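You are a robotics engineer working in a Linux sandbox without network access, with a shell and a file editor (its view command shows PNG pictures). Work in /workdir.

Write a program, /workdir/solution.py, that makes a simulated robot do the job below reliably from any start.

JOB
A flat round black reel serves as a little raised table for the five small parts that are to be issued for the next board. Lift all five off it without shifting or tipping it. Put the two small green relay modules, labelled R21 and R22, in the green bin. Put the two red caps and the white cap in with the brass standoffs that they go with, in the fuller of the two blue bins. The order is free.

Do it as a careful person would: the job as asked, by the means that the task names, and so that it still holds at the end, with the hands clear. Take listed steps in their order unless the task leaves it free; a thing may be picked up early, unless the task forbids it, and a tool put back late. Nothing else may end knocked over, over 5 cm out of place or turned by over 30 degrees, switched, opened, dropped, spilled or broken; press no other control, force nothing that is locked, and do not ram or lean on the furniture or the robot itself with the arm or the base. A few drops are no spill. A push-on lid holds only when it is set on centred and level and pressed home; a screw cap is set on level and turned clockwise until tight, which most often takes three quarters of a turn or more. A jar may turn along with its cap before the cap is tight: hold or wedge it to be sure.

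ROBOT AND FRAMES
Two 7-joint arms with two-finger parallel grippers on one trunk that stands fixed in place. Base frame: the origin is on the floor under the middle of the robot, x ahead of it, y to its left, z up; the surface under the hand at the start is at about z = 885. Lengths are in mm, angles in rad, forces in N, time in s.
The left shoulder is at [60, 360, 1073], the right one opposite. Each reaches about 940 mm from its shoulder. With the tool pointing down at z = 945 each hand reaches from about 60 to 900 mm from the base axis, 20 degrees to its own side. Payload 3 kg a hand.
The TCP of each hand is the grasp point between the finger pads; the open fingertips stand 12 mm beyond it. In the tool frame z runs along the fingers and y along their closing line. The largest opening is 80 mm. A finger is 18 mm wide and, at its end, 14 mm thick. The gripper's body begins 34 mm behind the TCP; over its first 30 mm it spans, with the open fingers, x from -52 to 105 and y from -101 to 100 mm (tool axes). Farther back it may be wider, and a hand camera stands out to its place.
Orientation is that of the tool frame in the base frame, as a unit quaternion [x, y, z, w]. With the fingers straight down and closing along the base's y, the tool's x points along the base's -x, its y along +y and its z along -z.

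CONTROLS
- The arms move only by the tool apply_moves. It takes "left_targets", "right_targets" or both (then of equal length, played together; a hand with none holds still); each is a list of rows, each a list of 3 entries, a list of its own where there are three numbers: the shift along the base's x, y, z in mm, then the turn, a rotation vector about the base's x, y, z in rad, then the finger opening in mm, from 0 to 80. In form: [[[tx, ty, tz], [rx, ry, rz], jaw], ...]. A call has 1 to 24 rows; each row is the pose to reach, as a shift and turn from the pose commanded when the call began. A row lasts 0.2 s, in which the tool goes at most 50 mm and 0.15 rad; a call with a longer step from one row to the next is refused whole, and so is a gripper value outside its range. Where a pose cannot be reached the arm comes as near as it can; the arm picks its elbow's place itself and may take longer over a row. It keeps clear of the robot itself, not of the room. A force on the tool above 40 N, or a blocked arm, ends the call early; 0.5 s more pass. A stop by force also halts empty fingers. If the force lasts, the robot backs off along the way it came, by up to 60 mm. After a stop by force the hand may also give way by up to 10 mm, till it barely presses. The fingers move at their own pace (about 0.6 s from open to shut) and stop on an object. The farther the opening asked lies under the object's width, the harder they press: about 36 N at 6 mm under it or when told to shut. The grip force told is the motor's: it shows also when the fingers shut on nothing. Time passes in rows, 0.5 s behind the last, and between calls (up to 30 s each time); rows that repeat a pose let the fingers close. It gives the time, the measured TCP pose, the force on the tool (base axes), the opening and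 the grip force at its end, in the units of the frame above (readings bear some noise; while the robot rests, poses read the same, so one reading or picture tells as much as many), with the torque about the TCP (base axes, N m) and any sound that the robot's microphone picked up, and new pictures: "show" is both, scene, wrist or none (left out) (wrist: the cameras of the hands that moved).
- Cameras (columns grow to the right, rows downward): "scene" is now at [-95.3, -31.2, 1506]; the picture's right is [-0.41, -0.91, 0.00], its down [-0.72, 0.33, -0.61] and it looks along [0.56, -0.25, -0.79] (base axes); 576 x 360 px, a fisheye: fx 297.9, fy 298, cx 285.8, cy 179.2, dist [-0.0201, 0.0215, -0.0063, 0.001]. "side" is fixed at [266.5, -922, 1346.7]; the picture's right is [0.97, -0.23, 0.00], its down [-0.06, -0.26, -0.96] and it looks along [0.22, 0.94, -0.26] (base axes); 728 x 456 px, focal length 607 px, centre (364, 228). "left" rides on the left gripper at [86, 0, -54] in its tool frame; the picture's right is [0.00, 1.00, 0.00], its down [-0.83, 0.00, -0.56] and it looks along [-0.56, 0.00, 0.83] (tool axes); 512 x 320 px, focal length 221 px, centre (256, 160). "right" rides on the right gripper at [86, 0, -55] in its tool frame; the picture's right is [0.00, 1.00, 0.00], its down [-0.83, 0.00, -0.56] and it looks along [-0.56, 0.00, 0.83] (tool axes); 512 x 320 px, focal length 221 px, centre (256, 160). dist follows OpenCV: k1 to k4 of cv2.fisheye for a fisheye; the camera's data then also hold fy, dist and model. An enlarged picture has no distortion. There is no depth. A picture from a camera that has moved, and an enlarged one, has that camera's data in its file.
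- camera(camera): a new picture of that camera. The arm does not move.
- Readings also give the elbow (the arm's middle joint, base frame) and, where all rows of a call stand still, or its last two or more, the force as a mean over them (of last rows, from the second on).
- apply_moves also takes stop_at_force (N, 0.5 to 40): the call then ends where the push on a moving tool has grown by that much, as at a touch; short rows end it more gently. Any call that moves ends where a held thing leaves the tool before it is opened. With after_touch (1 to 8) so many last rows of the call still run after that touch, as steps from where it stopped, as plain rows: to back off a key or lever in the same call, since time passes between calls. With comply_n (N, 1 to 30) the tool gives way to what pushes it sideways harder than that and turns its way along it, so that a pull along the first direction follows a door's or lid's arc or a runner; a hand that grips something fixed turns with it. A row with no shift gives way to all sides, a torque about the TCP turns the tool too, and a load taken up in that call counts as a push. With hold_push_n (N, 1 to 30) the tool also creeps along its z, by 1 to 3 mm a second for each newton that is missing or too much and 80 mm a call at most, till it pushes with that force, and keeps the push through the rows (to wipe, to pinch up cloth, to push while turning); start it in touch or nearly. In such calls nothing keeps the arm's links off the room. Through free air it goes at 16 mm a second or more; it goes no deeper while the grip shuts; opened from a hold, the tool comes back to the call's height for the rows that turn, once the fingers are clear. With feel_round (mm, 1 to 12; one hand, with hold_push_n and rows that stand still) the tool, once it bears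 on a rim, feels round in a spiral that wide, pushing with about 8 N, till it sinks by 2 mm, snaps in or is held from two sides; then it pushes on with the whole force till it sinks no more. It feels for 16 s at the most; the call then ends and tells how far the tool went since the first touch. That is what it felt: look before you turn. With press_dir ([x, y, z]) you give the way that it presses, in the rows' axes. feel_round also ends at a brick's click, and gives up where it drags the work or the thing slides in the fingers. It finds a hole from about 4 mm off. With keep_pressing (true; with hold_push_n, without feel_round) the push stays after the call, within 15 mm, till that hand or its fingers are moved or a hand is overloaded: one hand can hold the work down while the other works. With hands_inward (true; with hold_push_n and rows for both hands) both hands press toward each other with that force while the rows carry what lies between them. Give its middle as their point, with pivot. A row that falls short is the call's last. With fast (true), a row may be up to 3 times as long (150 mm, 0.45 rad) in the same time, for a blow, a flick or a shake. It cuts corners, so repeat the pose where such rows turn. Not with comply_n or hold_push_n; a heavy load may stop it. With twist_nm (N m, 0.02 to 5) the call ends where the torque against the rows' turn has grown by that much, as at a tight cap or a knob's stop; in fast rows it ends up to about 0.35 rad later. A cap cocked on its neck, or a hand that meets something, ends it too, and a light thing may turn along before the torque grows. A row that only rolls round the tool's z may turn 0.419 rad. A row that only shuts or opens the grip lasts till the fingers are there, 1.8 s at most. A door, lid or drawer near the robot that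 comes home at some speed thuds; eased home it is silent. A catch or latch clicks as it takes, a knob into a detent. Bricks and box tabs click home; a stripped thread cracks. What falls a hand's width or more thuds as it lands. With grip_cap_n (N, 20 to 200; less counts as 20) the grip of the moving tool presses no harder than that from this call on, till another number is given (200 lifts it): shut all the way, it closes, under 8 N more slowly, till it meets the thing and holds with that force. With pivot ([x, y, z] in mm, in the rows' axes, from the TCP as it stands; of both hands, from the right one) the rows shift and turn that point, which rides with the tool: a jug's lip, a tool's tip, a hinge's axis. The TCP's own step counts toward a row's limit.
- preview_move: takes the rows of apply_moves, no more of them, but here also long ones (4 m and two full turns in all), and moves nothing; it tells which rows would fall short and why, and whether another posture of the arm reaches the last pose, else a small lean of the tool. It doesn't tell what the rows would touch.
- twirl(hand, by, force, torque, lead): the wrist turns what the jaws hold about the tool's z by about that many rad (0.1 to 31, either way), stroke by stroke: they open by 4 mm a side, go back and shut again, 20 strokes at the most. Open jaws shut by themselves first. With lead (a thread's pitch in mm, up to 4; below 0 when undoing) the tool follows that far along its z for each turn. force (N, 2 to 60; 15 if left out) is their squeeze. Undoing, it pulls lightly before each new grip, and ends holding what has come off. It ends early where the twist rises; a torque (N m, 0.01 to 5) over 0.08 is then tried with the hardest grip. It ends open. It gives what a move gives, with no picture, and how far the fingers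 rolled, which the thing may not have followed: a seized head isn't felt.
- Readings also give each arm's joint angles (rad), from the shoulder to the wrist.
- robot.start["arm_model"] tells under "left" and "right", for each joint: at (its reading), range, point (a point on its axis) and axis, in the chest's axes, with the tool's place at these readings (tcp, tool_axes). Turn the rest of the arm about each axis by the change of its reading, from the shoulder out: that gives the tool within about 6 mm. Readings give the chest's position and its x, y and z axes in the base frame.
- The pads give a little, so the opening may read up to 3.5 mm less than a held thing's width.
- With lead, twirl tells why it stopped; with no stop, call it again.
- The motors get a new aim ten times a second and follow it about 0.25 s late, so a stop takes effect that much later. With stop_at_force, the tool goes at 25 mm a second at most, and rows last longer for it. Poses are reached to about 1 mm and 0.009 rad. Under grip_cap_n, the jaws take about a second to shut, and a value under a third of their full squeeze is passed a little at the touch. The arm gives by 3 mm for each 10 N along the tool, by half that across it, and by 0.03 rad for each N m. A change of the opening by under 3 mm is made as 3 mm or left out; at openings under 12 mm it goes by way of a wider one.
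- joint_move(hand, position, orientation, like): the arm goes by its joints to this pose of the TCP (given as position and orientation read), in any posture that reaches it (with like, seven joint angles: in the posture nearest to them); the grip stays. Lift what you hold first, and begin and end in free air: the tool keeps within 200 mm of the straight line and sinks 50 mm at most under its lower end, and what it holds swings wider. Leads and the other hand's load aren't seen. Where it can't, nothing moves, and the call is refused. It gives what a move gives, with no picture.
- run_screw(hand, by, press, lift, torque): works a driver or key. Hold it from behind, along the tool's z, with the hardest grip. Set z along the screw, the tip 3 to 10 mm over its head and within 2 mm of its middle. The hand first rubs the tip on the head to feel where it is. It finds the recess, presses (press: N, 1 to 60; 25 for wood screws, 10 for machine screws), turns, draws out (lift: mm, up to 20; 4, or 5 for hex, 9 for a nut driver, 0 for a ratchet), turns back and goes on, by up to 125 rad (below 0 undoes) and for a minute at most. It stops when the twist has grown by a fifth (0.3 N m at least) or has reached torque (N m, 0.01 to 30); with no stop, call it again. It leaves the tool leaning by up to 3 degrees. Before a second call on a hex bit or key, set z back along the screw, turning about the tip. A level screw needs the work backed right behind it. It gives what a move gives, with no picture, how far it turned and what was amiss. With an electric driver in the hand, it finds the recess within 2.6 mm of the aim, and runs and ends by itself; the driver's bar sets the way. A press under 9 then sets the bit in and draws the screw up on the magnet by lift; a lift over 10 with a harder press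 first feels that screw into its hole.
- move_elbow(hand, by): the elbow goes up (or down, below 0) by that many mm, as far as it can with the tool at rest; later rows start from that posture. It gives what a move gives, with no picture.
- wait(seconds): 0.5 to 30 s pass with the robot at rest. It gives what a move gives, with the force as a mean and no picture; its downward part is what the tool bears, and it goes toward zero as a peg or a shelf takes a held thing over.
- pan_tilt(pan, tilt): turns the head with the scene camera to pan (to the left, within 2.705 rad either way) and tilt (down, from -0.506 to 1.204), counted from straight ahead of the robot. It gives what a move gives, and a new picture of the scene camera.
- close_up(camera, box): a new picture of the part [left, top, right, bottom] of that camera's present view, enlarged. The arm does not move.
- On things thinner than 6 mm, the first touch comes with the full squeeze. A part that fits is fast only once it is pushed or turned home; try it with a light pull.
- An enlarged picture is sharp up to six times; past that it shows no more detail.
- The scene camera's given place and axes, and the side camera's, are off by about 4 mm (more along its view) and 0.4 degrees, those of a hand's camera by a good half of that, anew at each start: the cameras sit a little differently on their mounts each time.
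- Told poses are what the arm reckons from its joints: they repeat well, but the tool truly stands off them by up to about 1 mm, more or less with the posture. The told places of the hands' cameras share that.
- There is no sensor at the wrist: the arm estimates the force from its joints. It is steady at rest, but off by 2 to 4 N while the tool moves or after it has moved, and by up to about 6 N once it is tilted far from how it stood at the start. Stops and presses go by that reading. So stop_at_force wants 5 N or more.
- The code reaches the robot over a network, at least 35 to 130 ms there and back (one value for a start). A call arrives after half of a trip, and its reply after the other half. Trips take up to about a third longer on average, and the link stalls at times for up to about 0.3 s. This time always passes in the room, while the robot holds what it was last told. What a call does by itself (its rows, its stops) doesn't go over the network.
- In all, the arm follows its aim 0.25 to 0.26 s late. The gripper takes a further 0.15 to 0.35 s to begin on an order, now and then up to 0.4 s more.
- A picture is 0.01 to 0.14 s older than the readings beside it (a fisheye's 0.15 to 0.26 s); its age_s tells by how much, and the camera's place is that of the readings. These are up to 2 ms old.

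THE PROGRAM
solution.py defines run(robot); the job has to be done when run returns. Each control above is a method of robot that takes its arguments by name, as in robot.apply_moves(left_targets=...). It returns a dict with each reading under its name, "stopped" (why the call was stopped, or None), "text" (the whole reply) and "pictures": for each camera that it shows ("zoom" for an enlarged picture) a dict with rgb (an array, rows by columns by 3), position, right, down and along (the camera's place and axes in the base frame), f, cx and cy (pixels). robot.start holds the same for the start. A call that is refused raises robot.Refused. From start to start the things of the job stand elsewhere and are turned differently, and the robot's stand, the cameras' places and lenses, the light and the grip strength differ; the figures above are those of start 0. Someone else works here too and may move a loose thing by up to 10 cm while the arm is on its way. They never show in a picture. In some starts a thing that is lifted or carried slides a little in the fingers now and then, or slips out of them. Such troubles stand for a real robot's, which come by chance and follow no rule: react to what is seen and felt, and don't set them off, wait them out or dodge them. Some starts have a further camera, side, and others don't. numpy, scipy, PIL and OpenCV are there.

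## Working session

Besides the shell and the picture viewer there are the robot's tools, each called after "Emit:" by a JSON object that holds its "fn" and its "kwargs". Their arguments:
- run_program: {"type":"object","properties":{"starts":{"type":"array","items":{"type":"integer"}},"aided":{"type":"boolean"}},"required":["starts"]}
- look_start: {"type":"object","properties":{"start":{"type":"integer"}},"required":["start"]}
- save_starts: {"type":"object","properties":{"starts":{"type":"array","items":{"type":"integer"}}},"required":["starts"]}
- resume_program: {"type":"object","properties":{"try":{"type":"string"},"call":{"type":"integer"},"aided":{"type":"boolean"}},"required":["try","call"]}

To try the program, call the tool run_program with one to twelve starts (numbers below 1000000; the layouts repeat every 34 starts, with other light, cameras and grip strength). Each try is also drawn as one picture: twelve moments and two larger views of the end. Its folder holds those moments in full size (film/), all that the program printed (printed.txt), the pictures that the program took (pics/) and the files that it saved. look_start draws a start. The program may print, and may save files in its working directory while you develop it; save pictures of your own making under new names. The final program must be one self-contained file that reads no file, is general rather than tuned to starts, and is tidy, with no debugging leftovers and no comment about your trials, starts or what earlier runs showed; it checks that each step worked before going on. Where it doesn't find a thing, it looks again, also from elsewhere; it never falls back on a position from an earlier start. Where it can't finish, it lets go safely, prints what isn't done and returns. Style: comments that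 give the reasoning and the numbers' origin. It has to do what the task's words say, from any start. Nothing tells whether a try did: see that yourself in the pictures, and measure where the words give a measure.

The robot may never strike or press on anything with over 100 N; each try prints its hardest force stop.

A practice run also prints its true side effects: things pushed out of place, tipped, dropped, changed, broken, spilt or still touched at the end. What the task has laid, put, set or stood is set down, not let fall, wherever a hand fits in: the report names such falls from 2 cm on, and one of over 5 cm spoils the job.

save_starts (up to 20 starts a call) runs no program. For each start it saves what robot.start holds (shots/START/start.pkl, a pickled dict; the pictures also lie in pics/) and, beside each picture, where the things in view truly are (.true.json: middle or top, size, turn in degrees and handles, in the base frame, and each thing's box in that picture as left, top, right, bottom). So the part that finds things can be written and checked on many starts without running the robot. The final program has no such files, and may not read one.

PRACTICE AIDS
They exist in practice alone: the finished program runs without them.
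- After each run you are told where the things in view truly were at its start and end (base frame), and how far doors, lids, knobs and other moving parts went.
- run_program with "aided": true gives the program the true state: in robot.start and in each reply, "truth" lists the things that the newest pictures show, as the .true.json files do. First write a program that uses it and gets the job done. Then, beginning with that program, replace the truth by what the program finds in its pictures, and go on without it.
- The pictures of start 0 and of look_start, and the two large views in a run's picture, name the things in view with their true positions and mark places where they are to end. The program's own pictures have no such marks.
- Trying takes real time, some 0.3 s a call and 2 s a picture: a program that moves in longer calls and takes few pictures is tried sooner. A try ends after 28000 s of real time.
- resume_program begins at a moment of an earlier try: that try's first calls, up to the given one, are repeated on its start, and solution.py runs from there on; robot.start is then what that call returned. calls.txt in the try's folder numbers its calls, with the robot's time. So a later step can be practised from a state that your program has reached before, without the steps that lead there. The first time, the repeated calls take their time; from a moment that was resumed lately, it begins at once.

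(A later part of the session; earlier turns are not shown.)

Emit:
{"fn": "run_program", "kwargs": {"starts": [117,118,119,120,122,126,127,128,129,130,132,133], "aided": true}}

```text
start 117: the program ran to its end; ended at 299 s after 160 calls; force stops 0; side effects: none; picture: runs/027_start117/film.png
truly, at the start (base frame, mm): relay module middle [355.0, -53.0, 977.0], turned -90.0 degrees; green pass bin top [345.0, 276.0, 888.0], turned 136.0 degrees; relay module middle [355.0, -147.0, 977.0], turned -90.0 degrees; red dust cap middle [275.0, -40.0, 974.0], turned -90.0 degrees; main standoff bin top [811.0, -114.0, 916.0], turned -90.0 degrees; white dust cap middle [250.0, -100.0, 974.0], turned -90.0 degrees; red dust cap middle [275.0, -160.0, 974.0], turned -90.0 degrees; component reel middle [320.0, -100.0, 958.0], turned -90.0 degrees; front left spare board standoff middle [584.0, -503.0, 917.0], turned to 0.0 degrees (shut 0.0, open 1440.0); left edge near spare board standoff middle [676.0, -442.0, 914.0], turned to 1440.0 degrees (shut 0.0, open 1440.0); second row left spare board standoff middle [634.0, -498.0, 914.0], turned to 1440.0 degrees (shut 0.0, open 1440.0); amber standoff driver middle [523.0, -270.0, 913.0], turned -180.0 degrees; left edge far spare board standoff middle [717.0, -442.0, 914.0], turned to 1440.0 degrees (shut 0.0, open 1440.0); third row left spare board standoff middle [684.0, -500.0, 914.0], turned to 1440.0 degrees (shut 0.0, open 1440.0); second row middle spare board standoff middle [611.0, -586.0, 914.0], turned to 1440.0 degrees (shut 0.0, open 1440.0); freshly soldered board middle [540.0, 200.0, 890.0], turned -90.0 degrees
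truly, at the end (base frame, mm): relay module middle [375.0, 249.0, 900.0], turned 46.0 degrees; green pass bin top [345.0, 276.0, 888.0], turned 137.0 degrees; relay module middle [326.0, 293.0, 900.0], turned -134.0 degrees; red dust cap middle [832.0, -82.0, 934.0], turned -87.0 degrees; main standoff bin top [811.0, -114.0, 916.0], turned -90.0 degrees; white dust cap middle [788.0, -136.0, 938.0], turned -85.0 degrees; red dust cap middle [842.0, -56.0, 925.0], turned -16.0 degrees; component reel middle [320.0, -100.0, 958.0], turned -90.0 degrees; route card middle [470.0, 650.0, 886.0], turned -90.0 degrees; orange driver cord middle [507.0, -739.0, 892.0]; front right spare board standoff middle [581.0, -657.0, 917.0], turned to 0.0 degrees (shut 0.0, open 1440.0); rubber stamp middle [600.0, 690.0, 924.0], turned -90.0 degrees; antistatic brush middle [490.0, 430.0, 902.0], turned -80.0 degrees; ink pad middle [590.0, 560.0, 893.0], turned -90.0 degrees; front left spare board standoff middle [584.0, -503.0, 917.0], turned to 0.0 degrees (shut 0.0, open 1440.0)
truly, parts that move: front left spare board standoff turns from 0 (shut) to 1440 (open) degrees: 0 at the start, 0 to 0 on the way, 0 at the end; left edge near spare board standoff turns from 0 (shut) to 1440 (open) degrees: 1440 at the start, 1440 to 1440 on the way, 1440 at the end; second row left spare board standoff turns from 0 (shut) to 1440 (open) degrees: 1440 at the start, 1440 to 1440 on the way, 1440 at the end; left edge far spare board standoff turns from 0 (shut) to 1440 (open) degrees: 1440 at the start, 1440 to 1440 on the way, 1440 at the end; third row left spare board standoff turns from 0 (shut) to 1440 (open) degrees: 1440 at the start, 1440 to 1440 on the way, 1440 at the end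; second row middle spare board standoff turns from 0 (shut) to 1440 (open) degrees: 1440 at the start, 1440 to 1440 on the way, 1440 at the end; front right spare board standoff turns from 0 (shut) to 1440 (open) degrees: 0 at the start, 0 to 0 on the way, 0 at the end; hexagon socket turns from 0 (shut) to 360 (open) degrees: 0 at the start, 0 to 0 on the way, 0 at the end
Done: all five parts were seen in their bins.

start 118: the program ran to its end; ended at 302 s after 165 calls; force stops 0; side effects: none; picture: runs/027_start118/film.png
truly, at the start (base frame, mm): relay module middle [405.0, -53.0, 977.0], turned -90.0 degrees; green pass bin top [403.0, 87.0, 888.0], turned -10.0 degrees; relay module middle [405.0, -147.0, 977.0], turned -90.0 degrees; red dust cap middle [325.0, -40.0, 974.0], turned -90.0 degrees; main standoff bin top [861.0, -114.0, 916.0], turned -90.0 degrees; white dust cap middle [300.0, -100.0, 974.0], turned -90.0 degrees; red dust cap middle [325.0, -160.0, 974.0], turned -90.0 degrees; component reel middle [370.0, -100.0, 958.0], turned -90.0 degrees; amber standoff driver middle [573.0, -270.0, 913.0], turned 180.0 degrees; left edge near spare board standoff middle [726.0, -442.0, 914.0], turned to 1440.0 degrees (shut 0.0, open 1440.0); front left spare board standoff middle [634.0, -503.0, 917.0], turned to 0.0 degrees (shut 0.0, open 1440.0); driver spindle middle [555.0, -156.0, 916.0], slid to -0.0 (shut 0.0, open 8.0); second row left spare board standoff middle [684.0, -498.0, 914.0], turned to 1440.0 degrees (shut 0.0, open 1440.0); left edge far spare board standoff middle [767.0, -442.0, 914.0], turned to 1440.0 degrees (shut 0.0, open 1440.0); green pass bin middle [404.0, 87.0, 907.0], turned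 -10.0 degrees; hexagon socket middle [555.0, -131.0, 916.0], turned to 0.0 degrees (shut 0.0, open 360.0)
truly, at the end (base frame, mm): relay module middle [437.0, 83.0, 900.0], turned 81.0 degrees; green pass bin top [403.0, 87.0, 888.0], turned -10.0 degrees; relay module middle [380.0, 92.0, 900.0], turned 81.0 degrees; red dust cap middle [898.0, -153.0, 941.0], turned -104.0 degrees; main standoff bin top [861.0, -114.0, 916.0], turned -90.0 degrees; white dust cap middle [866.0, -138.0, 949.0], turned -88.0 degrees; red dust cap middle [855.0, -96.0, 944.0], turned -80.0 degrees; component reel middle [370.0, -100.0, 958.0], turned -90.0 degrees; route card middle [520.0, 650.0, 886.0], turned -90.0 degrees; orange driver cord middle [557.0, -739.0, 892.0]; front right spare board standoff middle [631.0, -658.0, 917.0], turned to 0.0 degrees (shut 0.0, open 1440.0)
truly, parts that move: left edge near spare board standoff turns from 0 (shut) to 1440 (open) degrees: 1440 at the start, 1440 to 1440 on the way, 1440 at the end; front left spare board standoff turns from 0 (shut) to 1440 (open) degrees: 0 at the start, 0 to 0 on the way, 0 at the end; driver spindle slides from 0 (shut) to 8 (open) mm: -0 at the start, -0 to -0 on the way, -0 at the end; second row left spare board standoff turns from 0 (shut) to 1440 (open) degrees: 1440 at the start, 1440 to 1440 on the way, 1440 at the end; left edge far spare board standoff turns from 0 (shut) to 1440 (open) degrees: 1440 at the start, 1440 to 1440 on the way, 1440 at the end; hexagon socket turns from 0 (shut) to 360 (open) degrees: 0 at the start, 0 to 0 on the way, 0 at the end; front right spare board standoff turns from 0 (shut) to 1440 (open) degrees: 0 at the start, 0 to 0 on the way, 0 at the end
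Trying again: the red cap is not where it was.
Done: all five parts were seen in their bins.

start 119: the program ran to its end; ended at 270 s after 154 calls; force stops 0; side effects: none; picture: runs/027_start119/film.png
truly, at the start (base frame, mm): relay module middle [405.0, -53.0, 977.0], turned -90.0 degrees; green pass bin top [304.0, 81.0, 888.0], turned 115.0 degrees; relay module middle [405.0, -147.0, 977.0], turned -90.0 degrees; red dust cap middle [325.0, -40.0, 974.0], turned -90.0 degrees; main standoff bin top [861.0, -114.0, 916.0], turned -90.0 degrees; white dust cap middle [300.0, -100.0, 974.0], turned -90.0 degrees; red dust cap middle [325.0, -160.0, 974.0], turned -90.0 degrees; component reel middle [370.0, -100.0, 958.0], turned -90.0 degrees; amber standoff driver middle [573.0, -270.0, 913.0], turned 180.0 degrees; steel screw middle [590.0, -9.0, 891.0], turned -53.0 degrees; steel screw middle [589.0, -45.0, 891.0], turned -41.0 degrees; grey screw dish middle [613.0, -30.0, 892.0], turned -90.0 degrees; freshly soldered board middle [590.0, 200.0, 890.0], turned -90.0 degrees; hexagon socket middle [555.0, -131.0, 916.0], turned to 0.0 degrees (shut 0.0, open 360.0); driver spindle middle [555.0, -156.0, 916.0], slid to -0.0 (shut 0.0, open 8.0); flux cleaner pot middle [370.0, -100.0, 918.0], turned -90.0 degrees
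truly, at the end (base frame, mm): relay module middle [321.0, 53.0, 901.0], turned -156.0 degrees; green pass bin top [304.0, 81.0, 888.0], turned 115.0 degrees; relay module middle [296.0, 97.0, 900.0], turned -155.0 degrees; red dust cap middle [853.0, -139.0, 944.0], turned -98.0 degrees; white dust cap middle [883.0, -141.0, 949.0], turned -92.0 degrees; red dust cap middle [855.0, -65.0, 931.0], turned -84.0 degrees; component reel middle [370.0, -100.0, 958.0], turned -90.0 degrees; route card middle [520.0, 650.0, 886.0], turned -90.0 degrees; orange driver cord middle [557.0, -739.0, 892.0]; front right spare board standoff middle [631.0, -658.0, 917.0], turned to 0.0 degrees (shut 0.0, open 1440.0)
truly, parts that move: hexagon socket turns from 0 (shut) to 360 (open) degrees: 0 at the start, 0 to 0 on the way, 0 at the end; driver spindle slides from 0 (shut) to 8 (open) mm: -0 at the start, -0 to -0 on the way, -0 at the end; front left spare board standoff turns from 0 (shut) to 1440 (open) degrees: 0 at the start, 0 to 0 on the way, 0 at the end; front right spare board standoff turns from 0 (shut) to 1440 (open) degrees: 0 at the start, 0 to 0 on the way, 0 at the end
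Done: all five parts were seen in their bins.

start 120: the program ran to its end; ended at 285 s after 155 calls; force stops 0; side effects: none; picture: runs/027_start120/film.png
truly, at the start (base frame, mm): relay module middle [355.0, -53.0, 977.0], turned -90.0 degrees; green pass bin top [388.0, 169.0, 890.0], turned 111.0 degrees; relay module middle [355.0, -147.0, 977.0], turned -90.0 degrees; red dust cap middle [275.0, -40.0, 974.0], turned -90.0 degrees; main standoff bin top [811.0, -114.0, 916.0], turned -90.0 degrees; white dust cap middle [250.0, -100.0, 974.0], turned -90.0 degrees; red dust cap middle [275.0, -160.0, 974.0], turned -90.0 degrees; component reel middle [320.0, -100.0, 958.0], turned -90.0 degrees; amber standoff driver middle [523.0, -270.0, 913.0], turned 180.0 degrees; freshly soldered board middle [540.0, 200.0, 890.0], turned -90.0 degrees; left edge near spare board standoff middle [676.0, -442.0, 914.0], turned to 1440.0 degrees (shut 0.0, open 1440.0); left edge far spare board standoff middle [717.0, -442.0, 914.0], turned to 1440.0 degrees (shut 0.0, open 1440.0); front left spare board standoff middle [584.0, -503.0, 917.0], turned to 0.0 degrees (shut 0.0, open 1440.0); second row left spare board standoff middle [634.0, -498.0, 914.0], turned to 1440.0 degrees (shut 0.0, open 1440.0); third row left spare board standoff middle [684.0, -500.0, 914.0], turned to 1440.0 degrees (shut 0.0, open 1440.0); steel screw middle [559.0, -9.0, 891.0], turned -5.0 degrees
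truly, at the end (base frame, mm): relay module middle [377.0, 192.0, 901.0], turned -159.0 degrees; green pass bin top [388.0, 169.0, 890.0], turned 111.0 degrees; relay module middle [402.0, 132.0, 902.0], turned 21.0 degrees; red dust cap middle [848.0, -78.0, 925.0], turned -19.0 degrees; main standoff bin top [811.0, -114.0, 916.0], turned -90.0 degrees; white dust cap middle [787.0, -133.0, 939.0], turned -79.0 degrees; red dust cap middle [812.0, -72.0, 931.0], turned -102.0 degrees; component reel middle [320.0, -100.0, 958.0], turned -90.0 degrees; route card middle [470.0, 650.0, 886.0], turned -90.0 degrees; orange driver cord middle [507.0, -739.0, 892.0]; front right spare board standoff middle [581.0, -658.0, 917.0], turned to 0.0 degrees (shut 0.0, open 1440.0); rubber stamp middle [600.0, 690.0, 924.0], turned -90.0 degrees; second row middle spare board standoff middle [611.0, -586.0, 914.0], turned to 1440.0 degrees (shut 0.0, open 1440.0); antistatic brush middle [490.0, 430.0, 902.0], turned -80.0 degrees; ink pad middle [590.0, 560.0, 893.0], turned -90.0 degrees; front left spare board standoff middle [584.0, -503.0, 917.0], turned to 0.0 degrees (shut 0.0, open 1440.0)
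truly, parts that move: left edge near spare board standoff turns from 0 (shut) to 1440 (open) degrees: 1440 at the start, 1440 to 1440 on the way, 1440 at the end; left edge far spare board standoff turns from 0 (shut) to 1440 (open) degrees: 1440 at the start, 1440 to 1440 on the way, 1440 at the end; front left spare board standoff turns from 0 (shut) to 1440 (open) degrees: 0 at the start, 0 to 0 on the way, 0 at the end; second row left spare board standoff turns from 0 (shut) to 1440 (open) degrees: 1440 at the start, 1440 to 1440 on the way, 1440 at the end; third row left spare board standoff turns from 0 (shut) to 1440 (open) degrees: 1440 at the start, 1440 to 1440 on the way, 1440 at the end; driver spindle slides from 0 (shut) to 8 (open) mm: -0 at the start, -0 to -0 on the way, -0 at the end; front right spare board standoff turns from 0 (shut) to 1440 (open) degrees: 0 at the start, 0 to 0 on the way, 0 at the end; second row middle spare board standoff turns from 0 (shut) to 1440 (open) degrees: 1440 at the start, 1440 to 1440 on the way, 1440 at the end
Done: all five parts were seen in their bins.

start 122: the program ran to its end; ended at 282 s after 156 calls; force stops 0; side effects: none; picture: runs/027_start122/film.png
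truly, at the start (base frame, mm): relay module middle [405.0, -103.0, 977.0], turned -90.0 degrees; green pass bin top [306.0, 161.0, 888.0], turned 125.0 degrees; relay module middle [405.0, -197.0, 977.0], turned -90.0 degrees; red dust cap middle [325.0, -90.0, 974.0], turned -90.0 degrees; main standoff bin top [861.0, -164.0, 916.0], turned -90.0 degrees; white dust cap middle [300.0, -150.0, 974.0], turned -90.0 degrees; red dust cap middle [325.0, -210.0, 974.0], turned -90.0 degrees; component reel middle [370.0, -150.0, 958.0], turned -90.0 degrees; freshly soldered board middle [590.0, 150.0, 890.0], turned -90.0 degrees; amber standoff driver middle [573.0, -320.0, 913.0], turned -180.0 degrees; driver spindle middle [555.0, -205.0, 916.0], slid to -0.0 (shut 0.0, open 8.0); flux cleaner pot middle [370.0, -150.0, 918.0], turned -90.0 degrees; hexagon socket middle [555.0, -181.0, 916.0], turned to 0.0 degrees (shut 0.0, open 360.0); bowl controller plug middle [886.0, 340.0, 1100.0], turned -90.0 degrees; steel screw middle [557.0, -165.0, 891.0], turned -17.0 degrees; steel screw middle [579.0, -166.0, 891.0], turned 7.0 degrees
truly, at the end (base frame, mm): relay module middle [292.0, 182.0, 900.0], turned -146.0 degrees; green pass bin top [306.0, 161.0, 888.0], turned 124.0 degrees; relay module middle [329.0, 127.0, 900.0], turned 34.0 degrees; red dust cap middle [855.0, -129.0, 933.0], turned -98.0 degrees; main standoff bin top [861.0, -164.0, 916.0], turned -90.0 degrees; white dust cap middle [898.0, -176.0, 933.0], turned -34.0 degrees; red dust cap middle [893.0, -104.0, 925.0], turned 144.0 degrees; component reel middle [370.0, -150.0, 958.0], turned -90.0 degrees; route card middle [520.0, 600.0, 886.0], turned -90.0 degrees; orange driver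 cord middle [557.0, -789.0, 892.0]; front right spare board standoff middle [631.0, -707.0, 917.0], turned to 0.0 degrees (shut 0.0, open 1440.0)
truly, parts that move: driver spindle slides from 0 (shut) to 8 (open) mm: -0 at the start, -0 to -0 on the way, -0 at the end; hexagon socket turns from 0 (shut) to 360 (open) degrees: 0 at the start, 0 to 0 on the way, 0 at the end; front right spare board standoff turns from 0 (shut) to 1440 (open) degrees: 0 at the start, 0 to 0 on the way, 0 at the end; feed rate dial turns from -45 (shut) to 45 (open) degrees: -45 at the start, -45 to -45 on the way, -45 at the end
Done: all five parts were seen in their bins.

start 126: the program ran to its end; ended at 266 s after 153 calls; force stops 0; side effects: none; picture: runs/027_start126/film.png
truly, at the start (base frame, mm): relay module middle [455.0, -103.0, 977.0], turned -90.0 degrees; green pass bin top [469.0, 160.0, 888.0], turned 179.0 degrees; relay module middle [455.0, -197.0, 977.0], turned -90.0 degrees; red dust cap middle [375.0, -90.0, 974.0], turned -90.0 degrees; main standoff bin top [911.0, -164.0, 916.0], turned -90.0 degrees; white dust cap middle [350.0, -150.0, 974.0], turned -90.0 degrees; red dust cap middle [375.0, -210.0, 974.0], turned -90.0 degrees; component reel middle [420.0, -150.0, 958.0], turned -90.0 degrees; amber standoff driver middle [623.0, -320.0, 913.0], turned -180.0 degrees; driver spindle middle [605.0, -205.0, 916.0], slid to -0.0 (shut 0.0, open 8.0); hexagon socket middle [605.0, -181.0, 916.0], turned to 0.0 degrees (shut 0.0, open 360.0); front left spare board standoff middle [684.0, -553.0, 917.0], turned to 0.0 degrees (shut 0.0, open 1440.0); second row left spare board standoff middle [734.0, -548.0,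 914.0], turned to 1440.0 degrees (shut 0.0, open 1440.0); left edge near spare board standoff middle [776.0, -492.0, 914.0], turned to 1440.0 degrees (shut 0.0, open 1440.0); green pass bin middle [468.0, 160.0, 907.0], turned 179.0 degrees; flux cleaner pot middle [420.0, -150.0, 918.0], turned -90.0 degrees
truly, at the end (base frame, mm): relay module middle [503.0, 157.0, 900.0], turned -91.0 degrees; green pass bin top [469.0, 160.0, 888.0], turned 179.0 degrees; relay module middle [440.0, 159.0, 900.0], turned -91.0 degrees; red dust cap middle [892.0, -159.0, 947.0], turned -88.0 degrees; main standoff bin top [911.0, -164.0, 916.0], turned -90.0 degrees; white dust cap middle [947.0, -177.0, 941.0], turned -85.0 degrees; red dust cap middle [908.0, -129.0, 933.0], turned -93.0 degrees; component reel middle [420.0, -150.0, 958.0], turned -90.0 degrees; route card middle [570.0, 600.0, 886.0], turned -90.0 degrees
truly, parts that move: driver spindle slides from 0 (shut) to 8 (open) mm: -0 at the start, -0 to -0 on the way, -0 at the end; hexagon socket turns from 0 (shut) to 360 (open) degrees: 0 at the start, 0 to 0 on the way, 0 at the end; front left spare board standoff turns from 0 (shut) to 1440 (open) degrees: 0 at the start, 0 to 0 on the way, 0 at the end; second row left spare board standoff turns from 0 (shut) to 1440 (open) degrees: 1440 at the start, 1440 to 1440 on the way, 1440 at the end; left edge near spare board standoff turns from 0 (shut) to 1440 (open) degrees: 1440 at the start, 1440 to 1440 on the way, 1440 at the end; feed rate dial turns from -45 (shut) to 45 (open) degrees: -45 at the start, -45 to -45 on the way, -45 at the end
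Done: all five parts were seen in their bins.

start 127: the program ran to its end; ended at 278 s after 160 calls; force stops 0; side effects: none; picture: runs/027_start127/film.png
truly, at the start (base frame, mm): relay module middle [405.0, -3.0, 977.0], turned -90.0 degrees; green pass bin top [339.0, 132.0, 888.0], turned 2.0 degrees; relay module middle [405.0, -97.0, 977.0], turned -90.0 degrees; red dust cap middle [325.0, 10.0, 974.0], turned -90.0 degrees; main standoff bin top [861.0, -64.0, 916.0], turned -90.0 degrees; white dust cap middle [300.0, -50.0, 974.0], turned -90.0 degrees; red dust cap middle [325.0, -110.0, 974.0], turned -90.0 degrees; component reel middle [370.0, -50.0, 958.0], turned -90.0 degrees; steel screw middle [512.0, 41.0, 891.0], turned -5.0 degrees; steel screw middle [490.0, 41.0, 891.0], turned -29.0 degrees; steel screw middle [469.0, 41.0, 891.0], turned -53.0 degrees; grey screw dish middle [492.0, 20.0, 892.0], turned -90.0 degrees; steel screw middle [489.0, 5.0, 891.0], turned -17.0 degrees; steel screw middle [511.0, 4.0, 891.0], turned 7.0 degrees; freshly soldered board middle [590.0, 250.0, 890.0], turned -90.0 degrees; steel screw middle [468.0, 5.0, 891.0], turned -41.0 degrees
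truly, at the end (base frame, mm): relay module middle [300.0, 132.0, 900.0], turned -88.0 degrees; green pass bin top [339.0, 132.0, 888.0], turned 2.0 degrees; relay module middle [363.0, 134.0, 900.0], turned -88.0 degrees; red dust cap middle [864.0, -27.0, 931.0], turned -80.0 degrees; main standoff bin top [861.0, -64.0, 916.0], turned -90.0 degrees; white dust cap middle [882.0, -75.0, 948.0], turned -77.0 degrees; red dust cap middle [838.0, -71.0, 944.0], turned -90.0 degrees; component reel middle [370.0, -50.0, 958.0], turned -90.0 degrees; route card middle [520.0, 700.0, 886.0], turned -90.0 degrees; orange driver cord middle [557.0, -689.0, 892.0]; antistatic brush middle [540.0, 480.0, 902.0], turned -80.0 degrees
truly, parts that move: front left spare board standoff turns from 0 (shut) to 1440 (open) degrees: 0 at the start, 0 to 0 on the way, 0 at the end; second row left spare board standoff turns from 0 (shut) to 1440 (open) degrees: 1440 at the start, 1440 to 1440 on the way, 1440 at the end; left edge near spare board standoff turns from 0 (shut) to 1440 (open) degrees: 1440 at the start, 1440 to 1440 on the way, 1440 at the end; third row left spare board standoff turns from 0 (shut) to 1440 (open) degrees: 1440 at the start, 1440 to 1440 on the way, 1440 at the end; left edge far spare board standoff turns from 0 (shut) to 1440 (open) degrees: 1440 at the start, 1440 to 1440 on the way, 1440 at the end; second row middle spare board standoff turns from 0 (shut) to 1440 (open) degrees: 1440 at the start, 1440 to 1440 on the way, 1440 at the end; front right spare board standoff turns from 0 (shut) to 1440 (open) degrees: 0 at the start, 0 to 0 on the way, 0 at the end; hexagon socket turns from 0 (shut) to 360 (open) degrees: 0 at the start, 0 to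 0 on the way, 0 at the end
Done: all five parts were seen in their bins.

start 128: the program ran to its end; ended at 287 s after 156 calls; force stops 0; side effects: none; picture: runs/027_start128/film.png
truly, at the start (base frame, mm): relay module middle [455.0, -53.0, 977.0], turned -90.0 degrees; green pass bin top [426.0, 284.0, 888.0], turned -56.0 degrees; relay module middle [455.0, -147.0, 977.0], turned -90.0 degrees; red dust cap middle [375.0, -40.0, 974.0], turned -90.0 degrees; main standoff bin top [911.0, -114.0, 916.0], turned -90.0 degrees; white dust cap middle [350.0, -100.0, 974.0], turned -90.0 degrees; red dust cap middle [375.0, -160.0, 974.0], turned -90.0 degrees; component reel middle [420.0, -100.0, 958.0], turned -90.0 degrees; driver spindle middle [605.0, -156.0, 916.0], slid to -0.0 (shut 0.0, open 8.0); amber standoff driver middle [623.0, -270.0, 913.0], turned 180.0 degrees; hexagon socket middle [605.0, -131.0, 916.0], turned to 0.0 degrees (shut 0.0, open 360.0); flux cleaner pot middle [420.0, -100.0, 918.0], turned -90.0 degrees; steel screw middle [586.0, -106.0, 891.0], turned -41.0 degrees; steel screw middle [607.0, -106.0, 891.0], turned -17.0 degrees; steel screw middle [629.0, -107.0, 891.0], turned 7.0 degrees; steel screw middle [587.0, -70.0, 891.0], turned -53.0 degrees
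truly, at the end (base frame, mm): relay module middle [445.0, 261.0, 900.0], turned 34.0 degrees; green pass bin top [426.0, 284.0, 888.0], turned -56.0 degrees; relay module middle [405.0, 319.0, 900.0], turned -147.0 degrees; red dust cap middle [890.0, -87.0, 945.0], turned -90.0 degrees; white dust cap middle [914.0, -97.0, 945.0], turned -87.0 degrees; red dust cap middle [900.0, -141.0, 944.0], turned -85.0 degrees; component reel middle [420.0, -100.0, 958.0], turned -90.0 degrees; route card middle [570.0, 650.0, 886.0], turned -90.0 degrees
truly, parts that move: driver spindle slides from 0 (shut) to 8 (open) mm: -0 at the start, -0 to -0 on the way, -0 at the end; hexagon socket turns from 0 (shut) to 360 (open) degrees: 0 at the start, 0 to 0 on the way, 0 at the end; feed rate dial turns from -45 (shut) to 45 (open) degrees: -45 at the start, -45 to -45 on the way, -45 at the end; bowl feeder switch turns from -12 (shut) to 12 (open) degrees: -12 at the start, -12 to -12 on the way, -12 at the end
Done: all five parts were seen in their bins.

start 129: the program ran to its end; ended at 306 s after 168 calls; force stops 0; side effects: none; picture: runs/027_start129/film.png
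truly, at the start (base frame, mm): relay module middle [405.0, -53.0, 977.0], turned -90.0 degrees; green pass bin top [403.0, 233.0, 888.0], turned 124.0 degrees; relay module middle [405.0, -147.0, 977.0], turned -90.0 degrees; red dust cap middle [325.0, -40.0, 974.0], turned -90.0 degrees; main standoff bin top [861.0, -114.0, 916.0], turned -90.0 degrees; white dust cap middle [300.0, -100.0, 974.0], turned -90.0 degrees; red dust cap middle [325.0, -160.0, 974.0], turned -90.0 degrees; component reel middle [370.0, -100.0, 958.0], turned -90.0 degrees; bowl controller plug middle [886.0, 390.0, 1100.0], turned -90.0 degrees; bowl controller cord middle [860.0, 415.0, 1027.0]; freshly soldered board middle [590.0, 200.0, 890.0], turned -90.0 degrees; feed rate dial middle [741.0, 392.0, 928.0], turned to -45.0 degrees (shut -45.0, open 45.0); amber standoff driver middle [573.0, -270.0, 913.0], turned 180.0 degrees; driver spindle middle [555.0, -156.0, 916.0], slid to -0.0 (shut 0.0, open 8.0); hexagon socket middle [555.0, -131.0, 916.0], turned to 0.0 degrees (shut 0.0, open 360.0); flux cleaner pot middle [370.0, -100.0, 918.0], turned -90.0 degrees
truly, at the end (base frame, mm): relay module middle [392.0, 250.0, 900.0], turned -147.0 degrees; green pass bin top [403.0, 233.0, 888.0], turned 124.0 degrees; relay module middle [428.0, 199.0, 900.0], turned 34.0 degrees; red dust cap middle [898.0, -151.0, 941.0], turned -119.0 degrees; main standoff bin top [861.0, -114.0, 916.0], turned -90.0 degrees; white dust cap middle [853.0, -133.0, 947.0], turned -86.0 degrees; red dust cap middle [859.0, -74.0, 931.0], turned -87.0 degrees; component reel middle [370.0, -100.0, 958.0], turned -90.0 degrees; orange driver cord middle [557.0, -739.0, 892.0]; route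 card middle [520.0, 650.0, 886.0], turned -90.0 degrees; front right spare board standoff middle [631.0, -658.0, 917.0], turned to 0.0 degrees (shut 0.0, open 1440.0); front left spare board standoff middle [634.0, -503.0, 917.0], turned to 0.0 degrees (shut 0.0, open 1440.0)
truly, parts that move: feed rate dial turns from -45 (shut) to 45 (open) degrees: -45 at the start, -45 to -45 on the way, -45 at the end; driver spindle slides from 0 (shut) to 8 (open) mm: -0 at the start, -0 to -0 on the way, -0 at the end; hexagon socket turns from 0 (shut) to 360 (open) degrees: 0 at the start, 0 to 0 on the way, 0 at the end; front right spare board standoff turns from 0 (shut) to 1440 (open) degrees: 0 at the start, 0 to 0 on the way, 0 at the end; front left spare board standoff turns from 0 (shut) to 1440 (open) degrees: 0 at the start, 0 to 0 on the way, 0 at the end
Trying again: the arm fell short of its aim.
Trying again: the arm fell short of its aim.
Trying again: the arm fell short of its aim.
Trying again: the arm fell short of its aim.
Trying again: the arm fell short of its aim.
Trying again: the arm fell short of its aim.
Trying again: the arm fell short of its aim.
Trying again: the arm fell short of its aim.
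Trying again: the arm fell short of its aim.
Trying again: the arm fell short of its aim.
Giving up: the arm fell short of its aim.
Not done: 0 of 1 white cap(s) seen in the blue bin.

start 130: the program ran to its end; ended at 317 s after 172 calls; force stops 0; side effects: none; picture: runs/027_start130/film.png
truly, at the start (base frame, mm): relay module middle [405.0, -153.0, 977.0], turned -90.0 degrees; green pass bin top [312.0, 243.0, 888.0], turned 53.0 degrees; relay module middle [405.0, -247.0, 977.0], turned -90.0 degrees; red dust cap middle [325.0, -140.0, 974.0], turned -90.0 degrees; main standoff bin top [861.0, -214.0, 916.0], turned -90.0 degrees; white dust cap middle [300.0, -200.0, 974.0], turned -90.0 degrees; red dust cap middle [325.0, -260.0, 974.0], turned -90.0 degrees; component reel middle [370.0, -200.0, 958.0], turned -90.0 degrees; amber standoff driver middle [573.0, -370.0, 913.0], turned 180.0 degrees; driver spindle middle [555.0, -256.0, 916.0], slid to -0.0 (shut 0.0, open 8.0); freshly soldered board middle [590.0, 100.0, 890.0], turned -90.0 degrees; hexagon socket middle [555.0, -231.0, 916.0], turned to 0.0 degrees (shut 0.0, open 360.0); green pass bin middle [313.0, 244.0, 907.0], turned 53.0 degrees; antistatic brush middle [540.0, 330.0, 902.0], turned -80.0 degrees; grey screw dish middle [612.0, -130.0, 892.0], turned -90.0 degrees
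truly, at the end (base frame, mm): relay module middle [324.0, 258.0, 900.0], turned -37.0 degrees; green pass bin top [312.0, 243.0, 888.0], turned 53.0 degrees; relay module middle [289.0, 210.0, 900.0], turned -37.0 degrees; red dust cap middle [898.0, -235.0, 944.0], turned -99.0 degrees; main standoff bin top [861.0, -214.0, 916.0], turned -90.0 degrees; white dust cap middle [864.0, -147.0, 925.0], turned 166.0 degrees; red dust cap middle [886.0, -171.0, 932.0], turned -90.0 degrees; component reel middle [370.0, -200.0, 958.0], turned -90.0 degrees; route card middle [520.0, 550.0, 886.0], turned -90.0 degrees; front left spare board standoff middle [634.0, -603.0, 917.0], turned to 0.0 degrees (shut 0.0, open 1440.0)
truly, parts that move: driver spindle slides from 0 (shut) to 8 (open) mm: -0 at the start, -0 to -0 on the way, -0 at the end; hexagon socket turns from 0 (shut) to 360 (open) degrees: 0 at the start, 0 to 0 on the way, 0 at the end; front left spare board standoff turns from 0 (shut) to 1440 (open) degrees: 0 at the start, 0 to 0 on the way, 0 at the end; feed rate dial turns from -45 (shut) to 45 (open) degrees: -45 at the start, -45 to -45 on the way, -45 at the end; bowl feeder switch turns from -12 (shut) to 12 (open) degrees: -12 at the start, -12 to -12 on the way, -12 at the end
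Trying again: the red cap is not where it was.
Done: all five parts were seen in their bins.

start 132: the program ran to its end; ended at 266 s after 153 calls; force stops 0; side effects: none; picture: runs/027_start132/film.png
truly, at the start (base frame, mm): relay module middle [405.0, -53.0, 977.0], turned -90.0 degrees; green pass bin top [398.0, 241.0, 888.0], turned -11.0 degrees; relay module middle [405.0, -147.0, 977.0], turned -90.0 degrees; red dust cap middle [325.0, -40.0, 974.0], turned -90.0 degrees; main standoff bin top [861.0, -114.0, 916.0], turned -90.0 degrees; white dust cap middle [300.0, -100.0, 974.0], turned -90.0 degrees; red dust cap middle [325.0, -160.0, 974.0], turned -90.0 degrees; component reel middle [370.0, -100.0, 958.0], turned -90.0 degrees; amber standoff driver middle [573.0, -270.0, 913.0], turned -180.0 degrees; freshly soldered board middle [590.0, 200.0, 890.0], turned -90.0 degrees; driver spindle middle [555.0, -155.0, 916.0], slid to -0.0 (shut 0.0, open 8.0); hexagon socket middle [555.0, -131.0, 916.0], turned to 0.0 degrees (shut 0.0, open 360.0); bowl controller plug middle [886.0, 390.0, 1100.0], turned -90.0 degrees; flux cleaner pot middle [370.0, -100.0, 918.0], turned -90.0 degrees; steel screw middle [531.0, -9.0, 891.0], turned -5.0 degrees; steel screw middle [509.0, -9.0, 891.0], turned -29.0 degrees
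truly, at the end (base frame, mm): relay module middle [358.0, 247.0, 900.0], turned -101.0 degrees; green pass bin top [398.0, 241.0, 888.0], turned -11.0 degrees; relay module middle [422.0, 236.0, 900.0], turned -101.0 degrees; red dust cap middle [883.0, -71.0, 931.0], turned -81.0 degrees; main standoff bin top [860.0, -114.0, 916.0], turned -90.0 degrees; white dust cap middle [852.0, -95.0, 936.0], turned -89.0 degrees; red dust cap middle [833.0, -144.0, 938.0], turned -36.0 degrees; component reel middle [370.0, -100.0, 958.0], turned -90.0 degrees; route card middle [520.0, 650.0, 886.0], turned -90.0 degrees; orange driver cord middle [557.0, -739.0, 892.0]; front right spare board standoff middle [631.0, -657.0, 917.0], turned to 0.0 degrees (shut 0.0, open 1440.0)
truly, parts that move: driver spindle slides from 0 (shut) to 8 (open) mm: -0 at the start, -0 to -0 on the way, -0 at the end; hexagon socket turns from 0 (shut) to 360 (open) degrees: 0 at the start, 0 to 0 on the way, 0 at the end; front right spare board standoff turns from 0 (shut) to 1440 (open) degrees: 0 at the start, 0 to 0 on the way, 0 at the end; feed rate dial turns from -45 (shut) to 45 (open) degrees: -45 at the start, -45 to -45 on the way, -45 at the end; bowl feeder switch turns from -12 (shut) to 12 (open) degrees: -12 at the start, -12 to -12 on the way, -12 at the end
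Done: all five parts were seen in their bins.

start 133: the program ran to its end; ended at 288 s after 160 calls; force stops 0; side effects: none; picture: runs/027_start133/film.png
truly, at the start (base frame, mm): relay module middle [405.0, -103.0, 977.0], turned -90.0 degrees; green pass bin top [389.0, 273.0, 888.0], turned -1.0 degrees; relay module middle [405.0, -197.0, 977.0], turned -90.0 degrees; red dust cap middle [325.0, -90.0, 974.0], turned -90.0 degrees; main standoff bin top [861.0, -164.0, 916.0], turned -90.0 degrees; white dust cap middle [300.0, -150.0, 974.0], turned -90.0 degrees; red dust cap middle [325.0, -210.0, 974.0], turned -90.0 degrees; component reel middle [370.0, -150.0, 958.0], turned -90.0 degrees; freshly soldered board middle [590.0, 150.0, 890.0], turned -90.0 degrees; steel screw middle [558.0, 6.0, 891.0], turned -29.0 degrees; steel screw middle [580.0, 6.0, 891.0], turned -5.0 degrees; steel screw middle [537.0, 6.0, 891.0], turned -53.0 degrees; grey screw dish middle [560.0, -15.0, 892.0], turned -90.0 degrees; steel screw middle [557.0, -30.0, 891.0], turned -17.0 degrees; amber standoff driver middle [573.0, -320.0, 913.0], turned -180.0 degrees; steel screw middle [579.0, -31.0, 891.0], turned 7.0 degrees
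truly, at the end (base frame, mm): relay module middle [349.0, 273.0, 900.0], turned -92.0 degrees; green pass bin top [389.0, 273.0, 888.0], turned -1.0 degrees; relay module middle [409.0, 272.0, 900.0], turned -92.0 degrees; red dust cap middle [837.0, -97.0, 925.0], turned 71.0 degrees; main standoff bin top [861.0, -164.0, 916.0], turned -90.0 degrees; white dust cap middle [862.0, -163.0, 945.0], turned -87.0 degrees; red dust cap middle [883.0, -100.0, 925.0], turned 138.0 degrees; component reel middle [370.0, -150.0, 958.0], turned -90.0 degrees; route card middle [520.0, 600.0, 886.0], turned -90.0 degrees; orange driver cord middle [557.0, -789.0, 892.0]; front right spare board standoff middle [631.0, -707.0, 917.0], turned to 0.0 degrees (shut 0.0, open 1440.0)
truly, parts that move: driver spindle slides from 0 (shut) to 8 (open) mm: -0 at the start, -0 to -0 on the way, -0 at the end; hexagon socket turns from 0 (shut) to 360 (open) degrees: 0 at the start, 0 to 0 on the way, 0 at the end; front right spare board standoff turns from 0 (shut) to 1440 (open) degrees: 0 at the start, 0 to 0 on the way, 0 at the end; feed rate dial turns from -45 (shut) to 45 (open) degrees: -45 at the start, -45 to -45 on the way, -45 at the end; bowl feeder switch turns from -12 (shut) to 12 (open) degrees: -12 at the start, -12 to -12 on the way, -12 at the end; conveyor main switch turns from -45 (shut) to 45 (open) degrees: 45 at the start, 45 to 45 on the way, 45 at the end
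Done: all five parts were seen in their bins.
```

```bash
cd /workdir && ls && ls src dev && wc -l src/* && cat dev/log.sh && dev/log.sh 027_start129 | tail -70
```

```text
__pycache__
build.sh
dev
pics
runs
shots
solution.py
src
start0
dev:
aided1.py
aided2.py
alib.py
binviews.pkl
calpics.pkl
collect.py
collect1.py
collect2.py
cv_013_start0.pkl
cv_014_start11.pkl
cv_014_start14.pkl
cv_014_start19.pkl
cv_014_start21.pkl
cv_014_start7.pkl
cv_015_start16.pkl
cv_015_start21.pkl
cv_015_start22.pkl
cv_015_start7.pkl
drops.pkl
drops.py
f3.py
fing.py
fing2.py
h1.py
h2.py
h3.py
h4.py
h5.py
h6.py
h7.py
h8.py
heap.pkl
held.pkl
inhand.pkl
j.py
k1.py
k2.py
k3.py
k4.py
k5.py
k6.py
k7.out
k7.py
k8.py
k9.out
k9.py
kink.py
lib.py
log.sh
m1.py
m2.py
m3.py
m4.py
m5.py
m6.py
m_a.png
m_b.png
m_c.png
m_d.png
mont.py
preset.py
preset2.py
pv.py
reelviews.pkl
slantviews.pkl
t.png
t1.py
t2.png
t2.py
t3.py
t4.py
t5.py
t6.py
t7.py
t8.py
table.py
tile.py
tri.py
v1.py
v2.py
v3.py
v4.py
v5.py
xlib.py

src:
a_geom.py
b_view.py
c_find.py
d_arm.py
e_plan.py
f_job.py
z_dbg.py
   99 src/a_geom.py
  223 src/b_view.py
  134 src/c_find.py
  165 src/d_arm.py
  149 src/e_plan.py
  435 src/f_job.py
   69 src/z_dbg.py
 1274 total
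#!/bin/bash
# usage: log.sh run from to   (condensed log)
grep -v "camera$" runs/$1/log.txt | awk '/preview/{n++; if(n>1) next} !/preview/{if(n>1) print "   ("n" previews failed)"; n=0} {print}' | sed -n "${2:-1},${3:-9999}p" | cut -c1-${4:-200}
    plan [] -> <grip w18.0 [-0.0, 0.0, 15.5] c0.0 y179> (10.2s)
#105 194s r [326, -41, 1039] w=30.0 
#106 196s r [326, -41, 1011] w=30.0 
    fit [] -> <red cap [325.1, -40.5, 972.7] y-0 t0 s1.00> 
#108 198s r [326, -41, 980] w=30.0 
    fit [] -> <red cap [324.5, -40.6, 972.7] y-3 t0 s0.92> 
#110 199s r [326, -41, 980] w=16.8  ('red', 325, -41, 974, -90, 0)
#111 201s r [325, -40, 999] w=16.8  ('red', 324, -40, 994, -90, 0)
    spots [red cap] -> [[4.20 right [887.0, -139.0, 944.0]] [3.98 right [887.0, -109.0, 947.0]]] 
#113 207s r [888, -139, 998] w=16.8  ('red', 889, -139, 994, -95, 26)
#114 207s r [887, -139, 999] w=16.8 
#115 camera ('red', 889, -138, 994, -95, 26)
    fit [] -> <blue bin [863.7, -114.5, 913.0] y-90 t0 s0.75> 
#116 209s r [887, -139, 994] w=16.8  ('red', 889, -139, 990, -96, 26)
#117 212s r [888, -140, 954] w=16.8 stopped in row 13 (right hand): the force on the tool changed by as much as was asked; the commanded pose now  ('red', 890, -139, 949, -96, 26)
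#118 213s r [887, -140, 954] w=23.8  ('red', 898, -140, 943, -95, 35)
#119 214s r [887, -139, 968] w=23.8 
#120 216s r [888, -140, 1008] w=23.8 
#122 217s r [806, -109, 1064] w=80.0 
    fit [] -> <blue bin [863.0, -114.5, 913.0] y-90 t0 s0.97> 
    find_parts [red cap blue] -> [<red cap [898.4, -141.6, 937.0] y-1 t0 s0.87> <red cap [860.0, -76.8, 937.0] y6 t0 s0.76>] 
    find_parts [white cap blue] -> [<white cap [794.3, -197.9, 937.0] y-11 t0 s0.45>] 
#125 222s r [315, -61, 1074] w=80.0 
#127 224s r [359, -92, 1092] w=80.0 
    fit [] -> <reel [370.8, -100.9, 963.7] y-5 t0 s0.97> 
    find_parts [module] -> [] 
    find_parts [red cap] -> [] 
    find_parts [white cap] -> [<white cap [300.1, -100.8, 972.7] y5 t0 s0.94>] 
#130 234s r [340, -623, 1243] w=80.0 
#131 235s r [341, -648, 1249] w=80.0 
    plan [] -> <grip w18.0 [-0.0, -0.0, 15.5] c0.0 y-170> (17.4s)
#133 241s r [311, -252, 1098] w=29.8 
#134 243s r [301, -101, 1040] w=29.8 
#135 245s r [300, -101, 1011] w=29.8 
    fit [] -> <white cap [299.4, -100.1, 972.7] y17 t0 s0.97> 
#137 248s r [300, -100, 979] w=29.8 
    fit [] -> <white cap [298.3, -100.3, 972.7] y24 t0 s0.60> 
#139 249s r [300, -100, 979] w=16.8 
#140 250s r [300, -100, 999] w=16.8  ('wht', 300, -100, 995, -90, 1)
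    spots [white cap] -> [[3.91 right [851.0, -130.0, 932.0]] [3.56 right [863.0, -129.0, 935.0]]] 
#142 257s r [850, -130, 987] w=16.8  ('wht', 851, -129, 982, -88, 15)
    fit [] -> <blue bin [862.4, -115.3, 913.0] y-90 t0 s0.87> 
#144 258s r [850, -130, 982] w=16.8  ('wht', 851, -130, 977, -88, 14)
#145 261s r [851, -130, 953] w=16.8 stopped in row 10 (right hand): the force on the tool changed by as much as was asked; the commanded pose now  ('red', 898, -143, 943, -109, 37) ('wht', 852, -129, 
#146 262s r [851, -130, 952] w=23.8  ('red', 898, -151, 941, -117, 48) ('wht', 855, -131, 948, -87, 12)
#147 263s r [851, -130, 967] w=23.8  ('red', 898, -151, 941, -119, 49) ('wht', 853, -133, 947, -86, 12)
#148 264s r [850, -131, 990] w=23.8 
!!! Trying again: the arm fell short of its aim.
#149 265s r [851, -134, 1004] w=23.8 
!!! Trying again: the arm fell short of its aim.
#151 270s r [504, -485, 1151] w=79.8 
#152 273s r [339, -651, 1219] w=79.8 
!!! Trying again: the arm fell short of its aim.
#154 277s r [439, -104, 1042] w=79.8 
!!! Trying again: the arm fell short of its aim.
#156 281s r [340, -651, 1219] w=79.8 
!!! Trying again: the arm fell short of its aim.
#158 285s r [439, -104, 1042] w=79.8 
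!!! Trying again: the arm fell short of its aim.
#160 290s r [340, -651, 1219] w=79.8 
!!! Trying again: the arm fell short of its aim.
#162 294s r [440, -104, 1042] w=79.8 
!!! Trying again: the arm fell short of its aim.
#164 298s r [339, -651, 1219] w=79.8 
!!! Trying again: the arm fell short of its aim.
#166 302s r [439, -104, 1042] w=79.8 
!!! Trying again: the arm fell short of its aim.
#168 306s r [339, -651, 1219] w=79.8 
!!! Giving up: the arm fell short of its aim.
!!! Not done: 0 of 1 white cap(s) seen in the blue bin.
```

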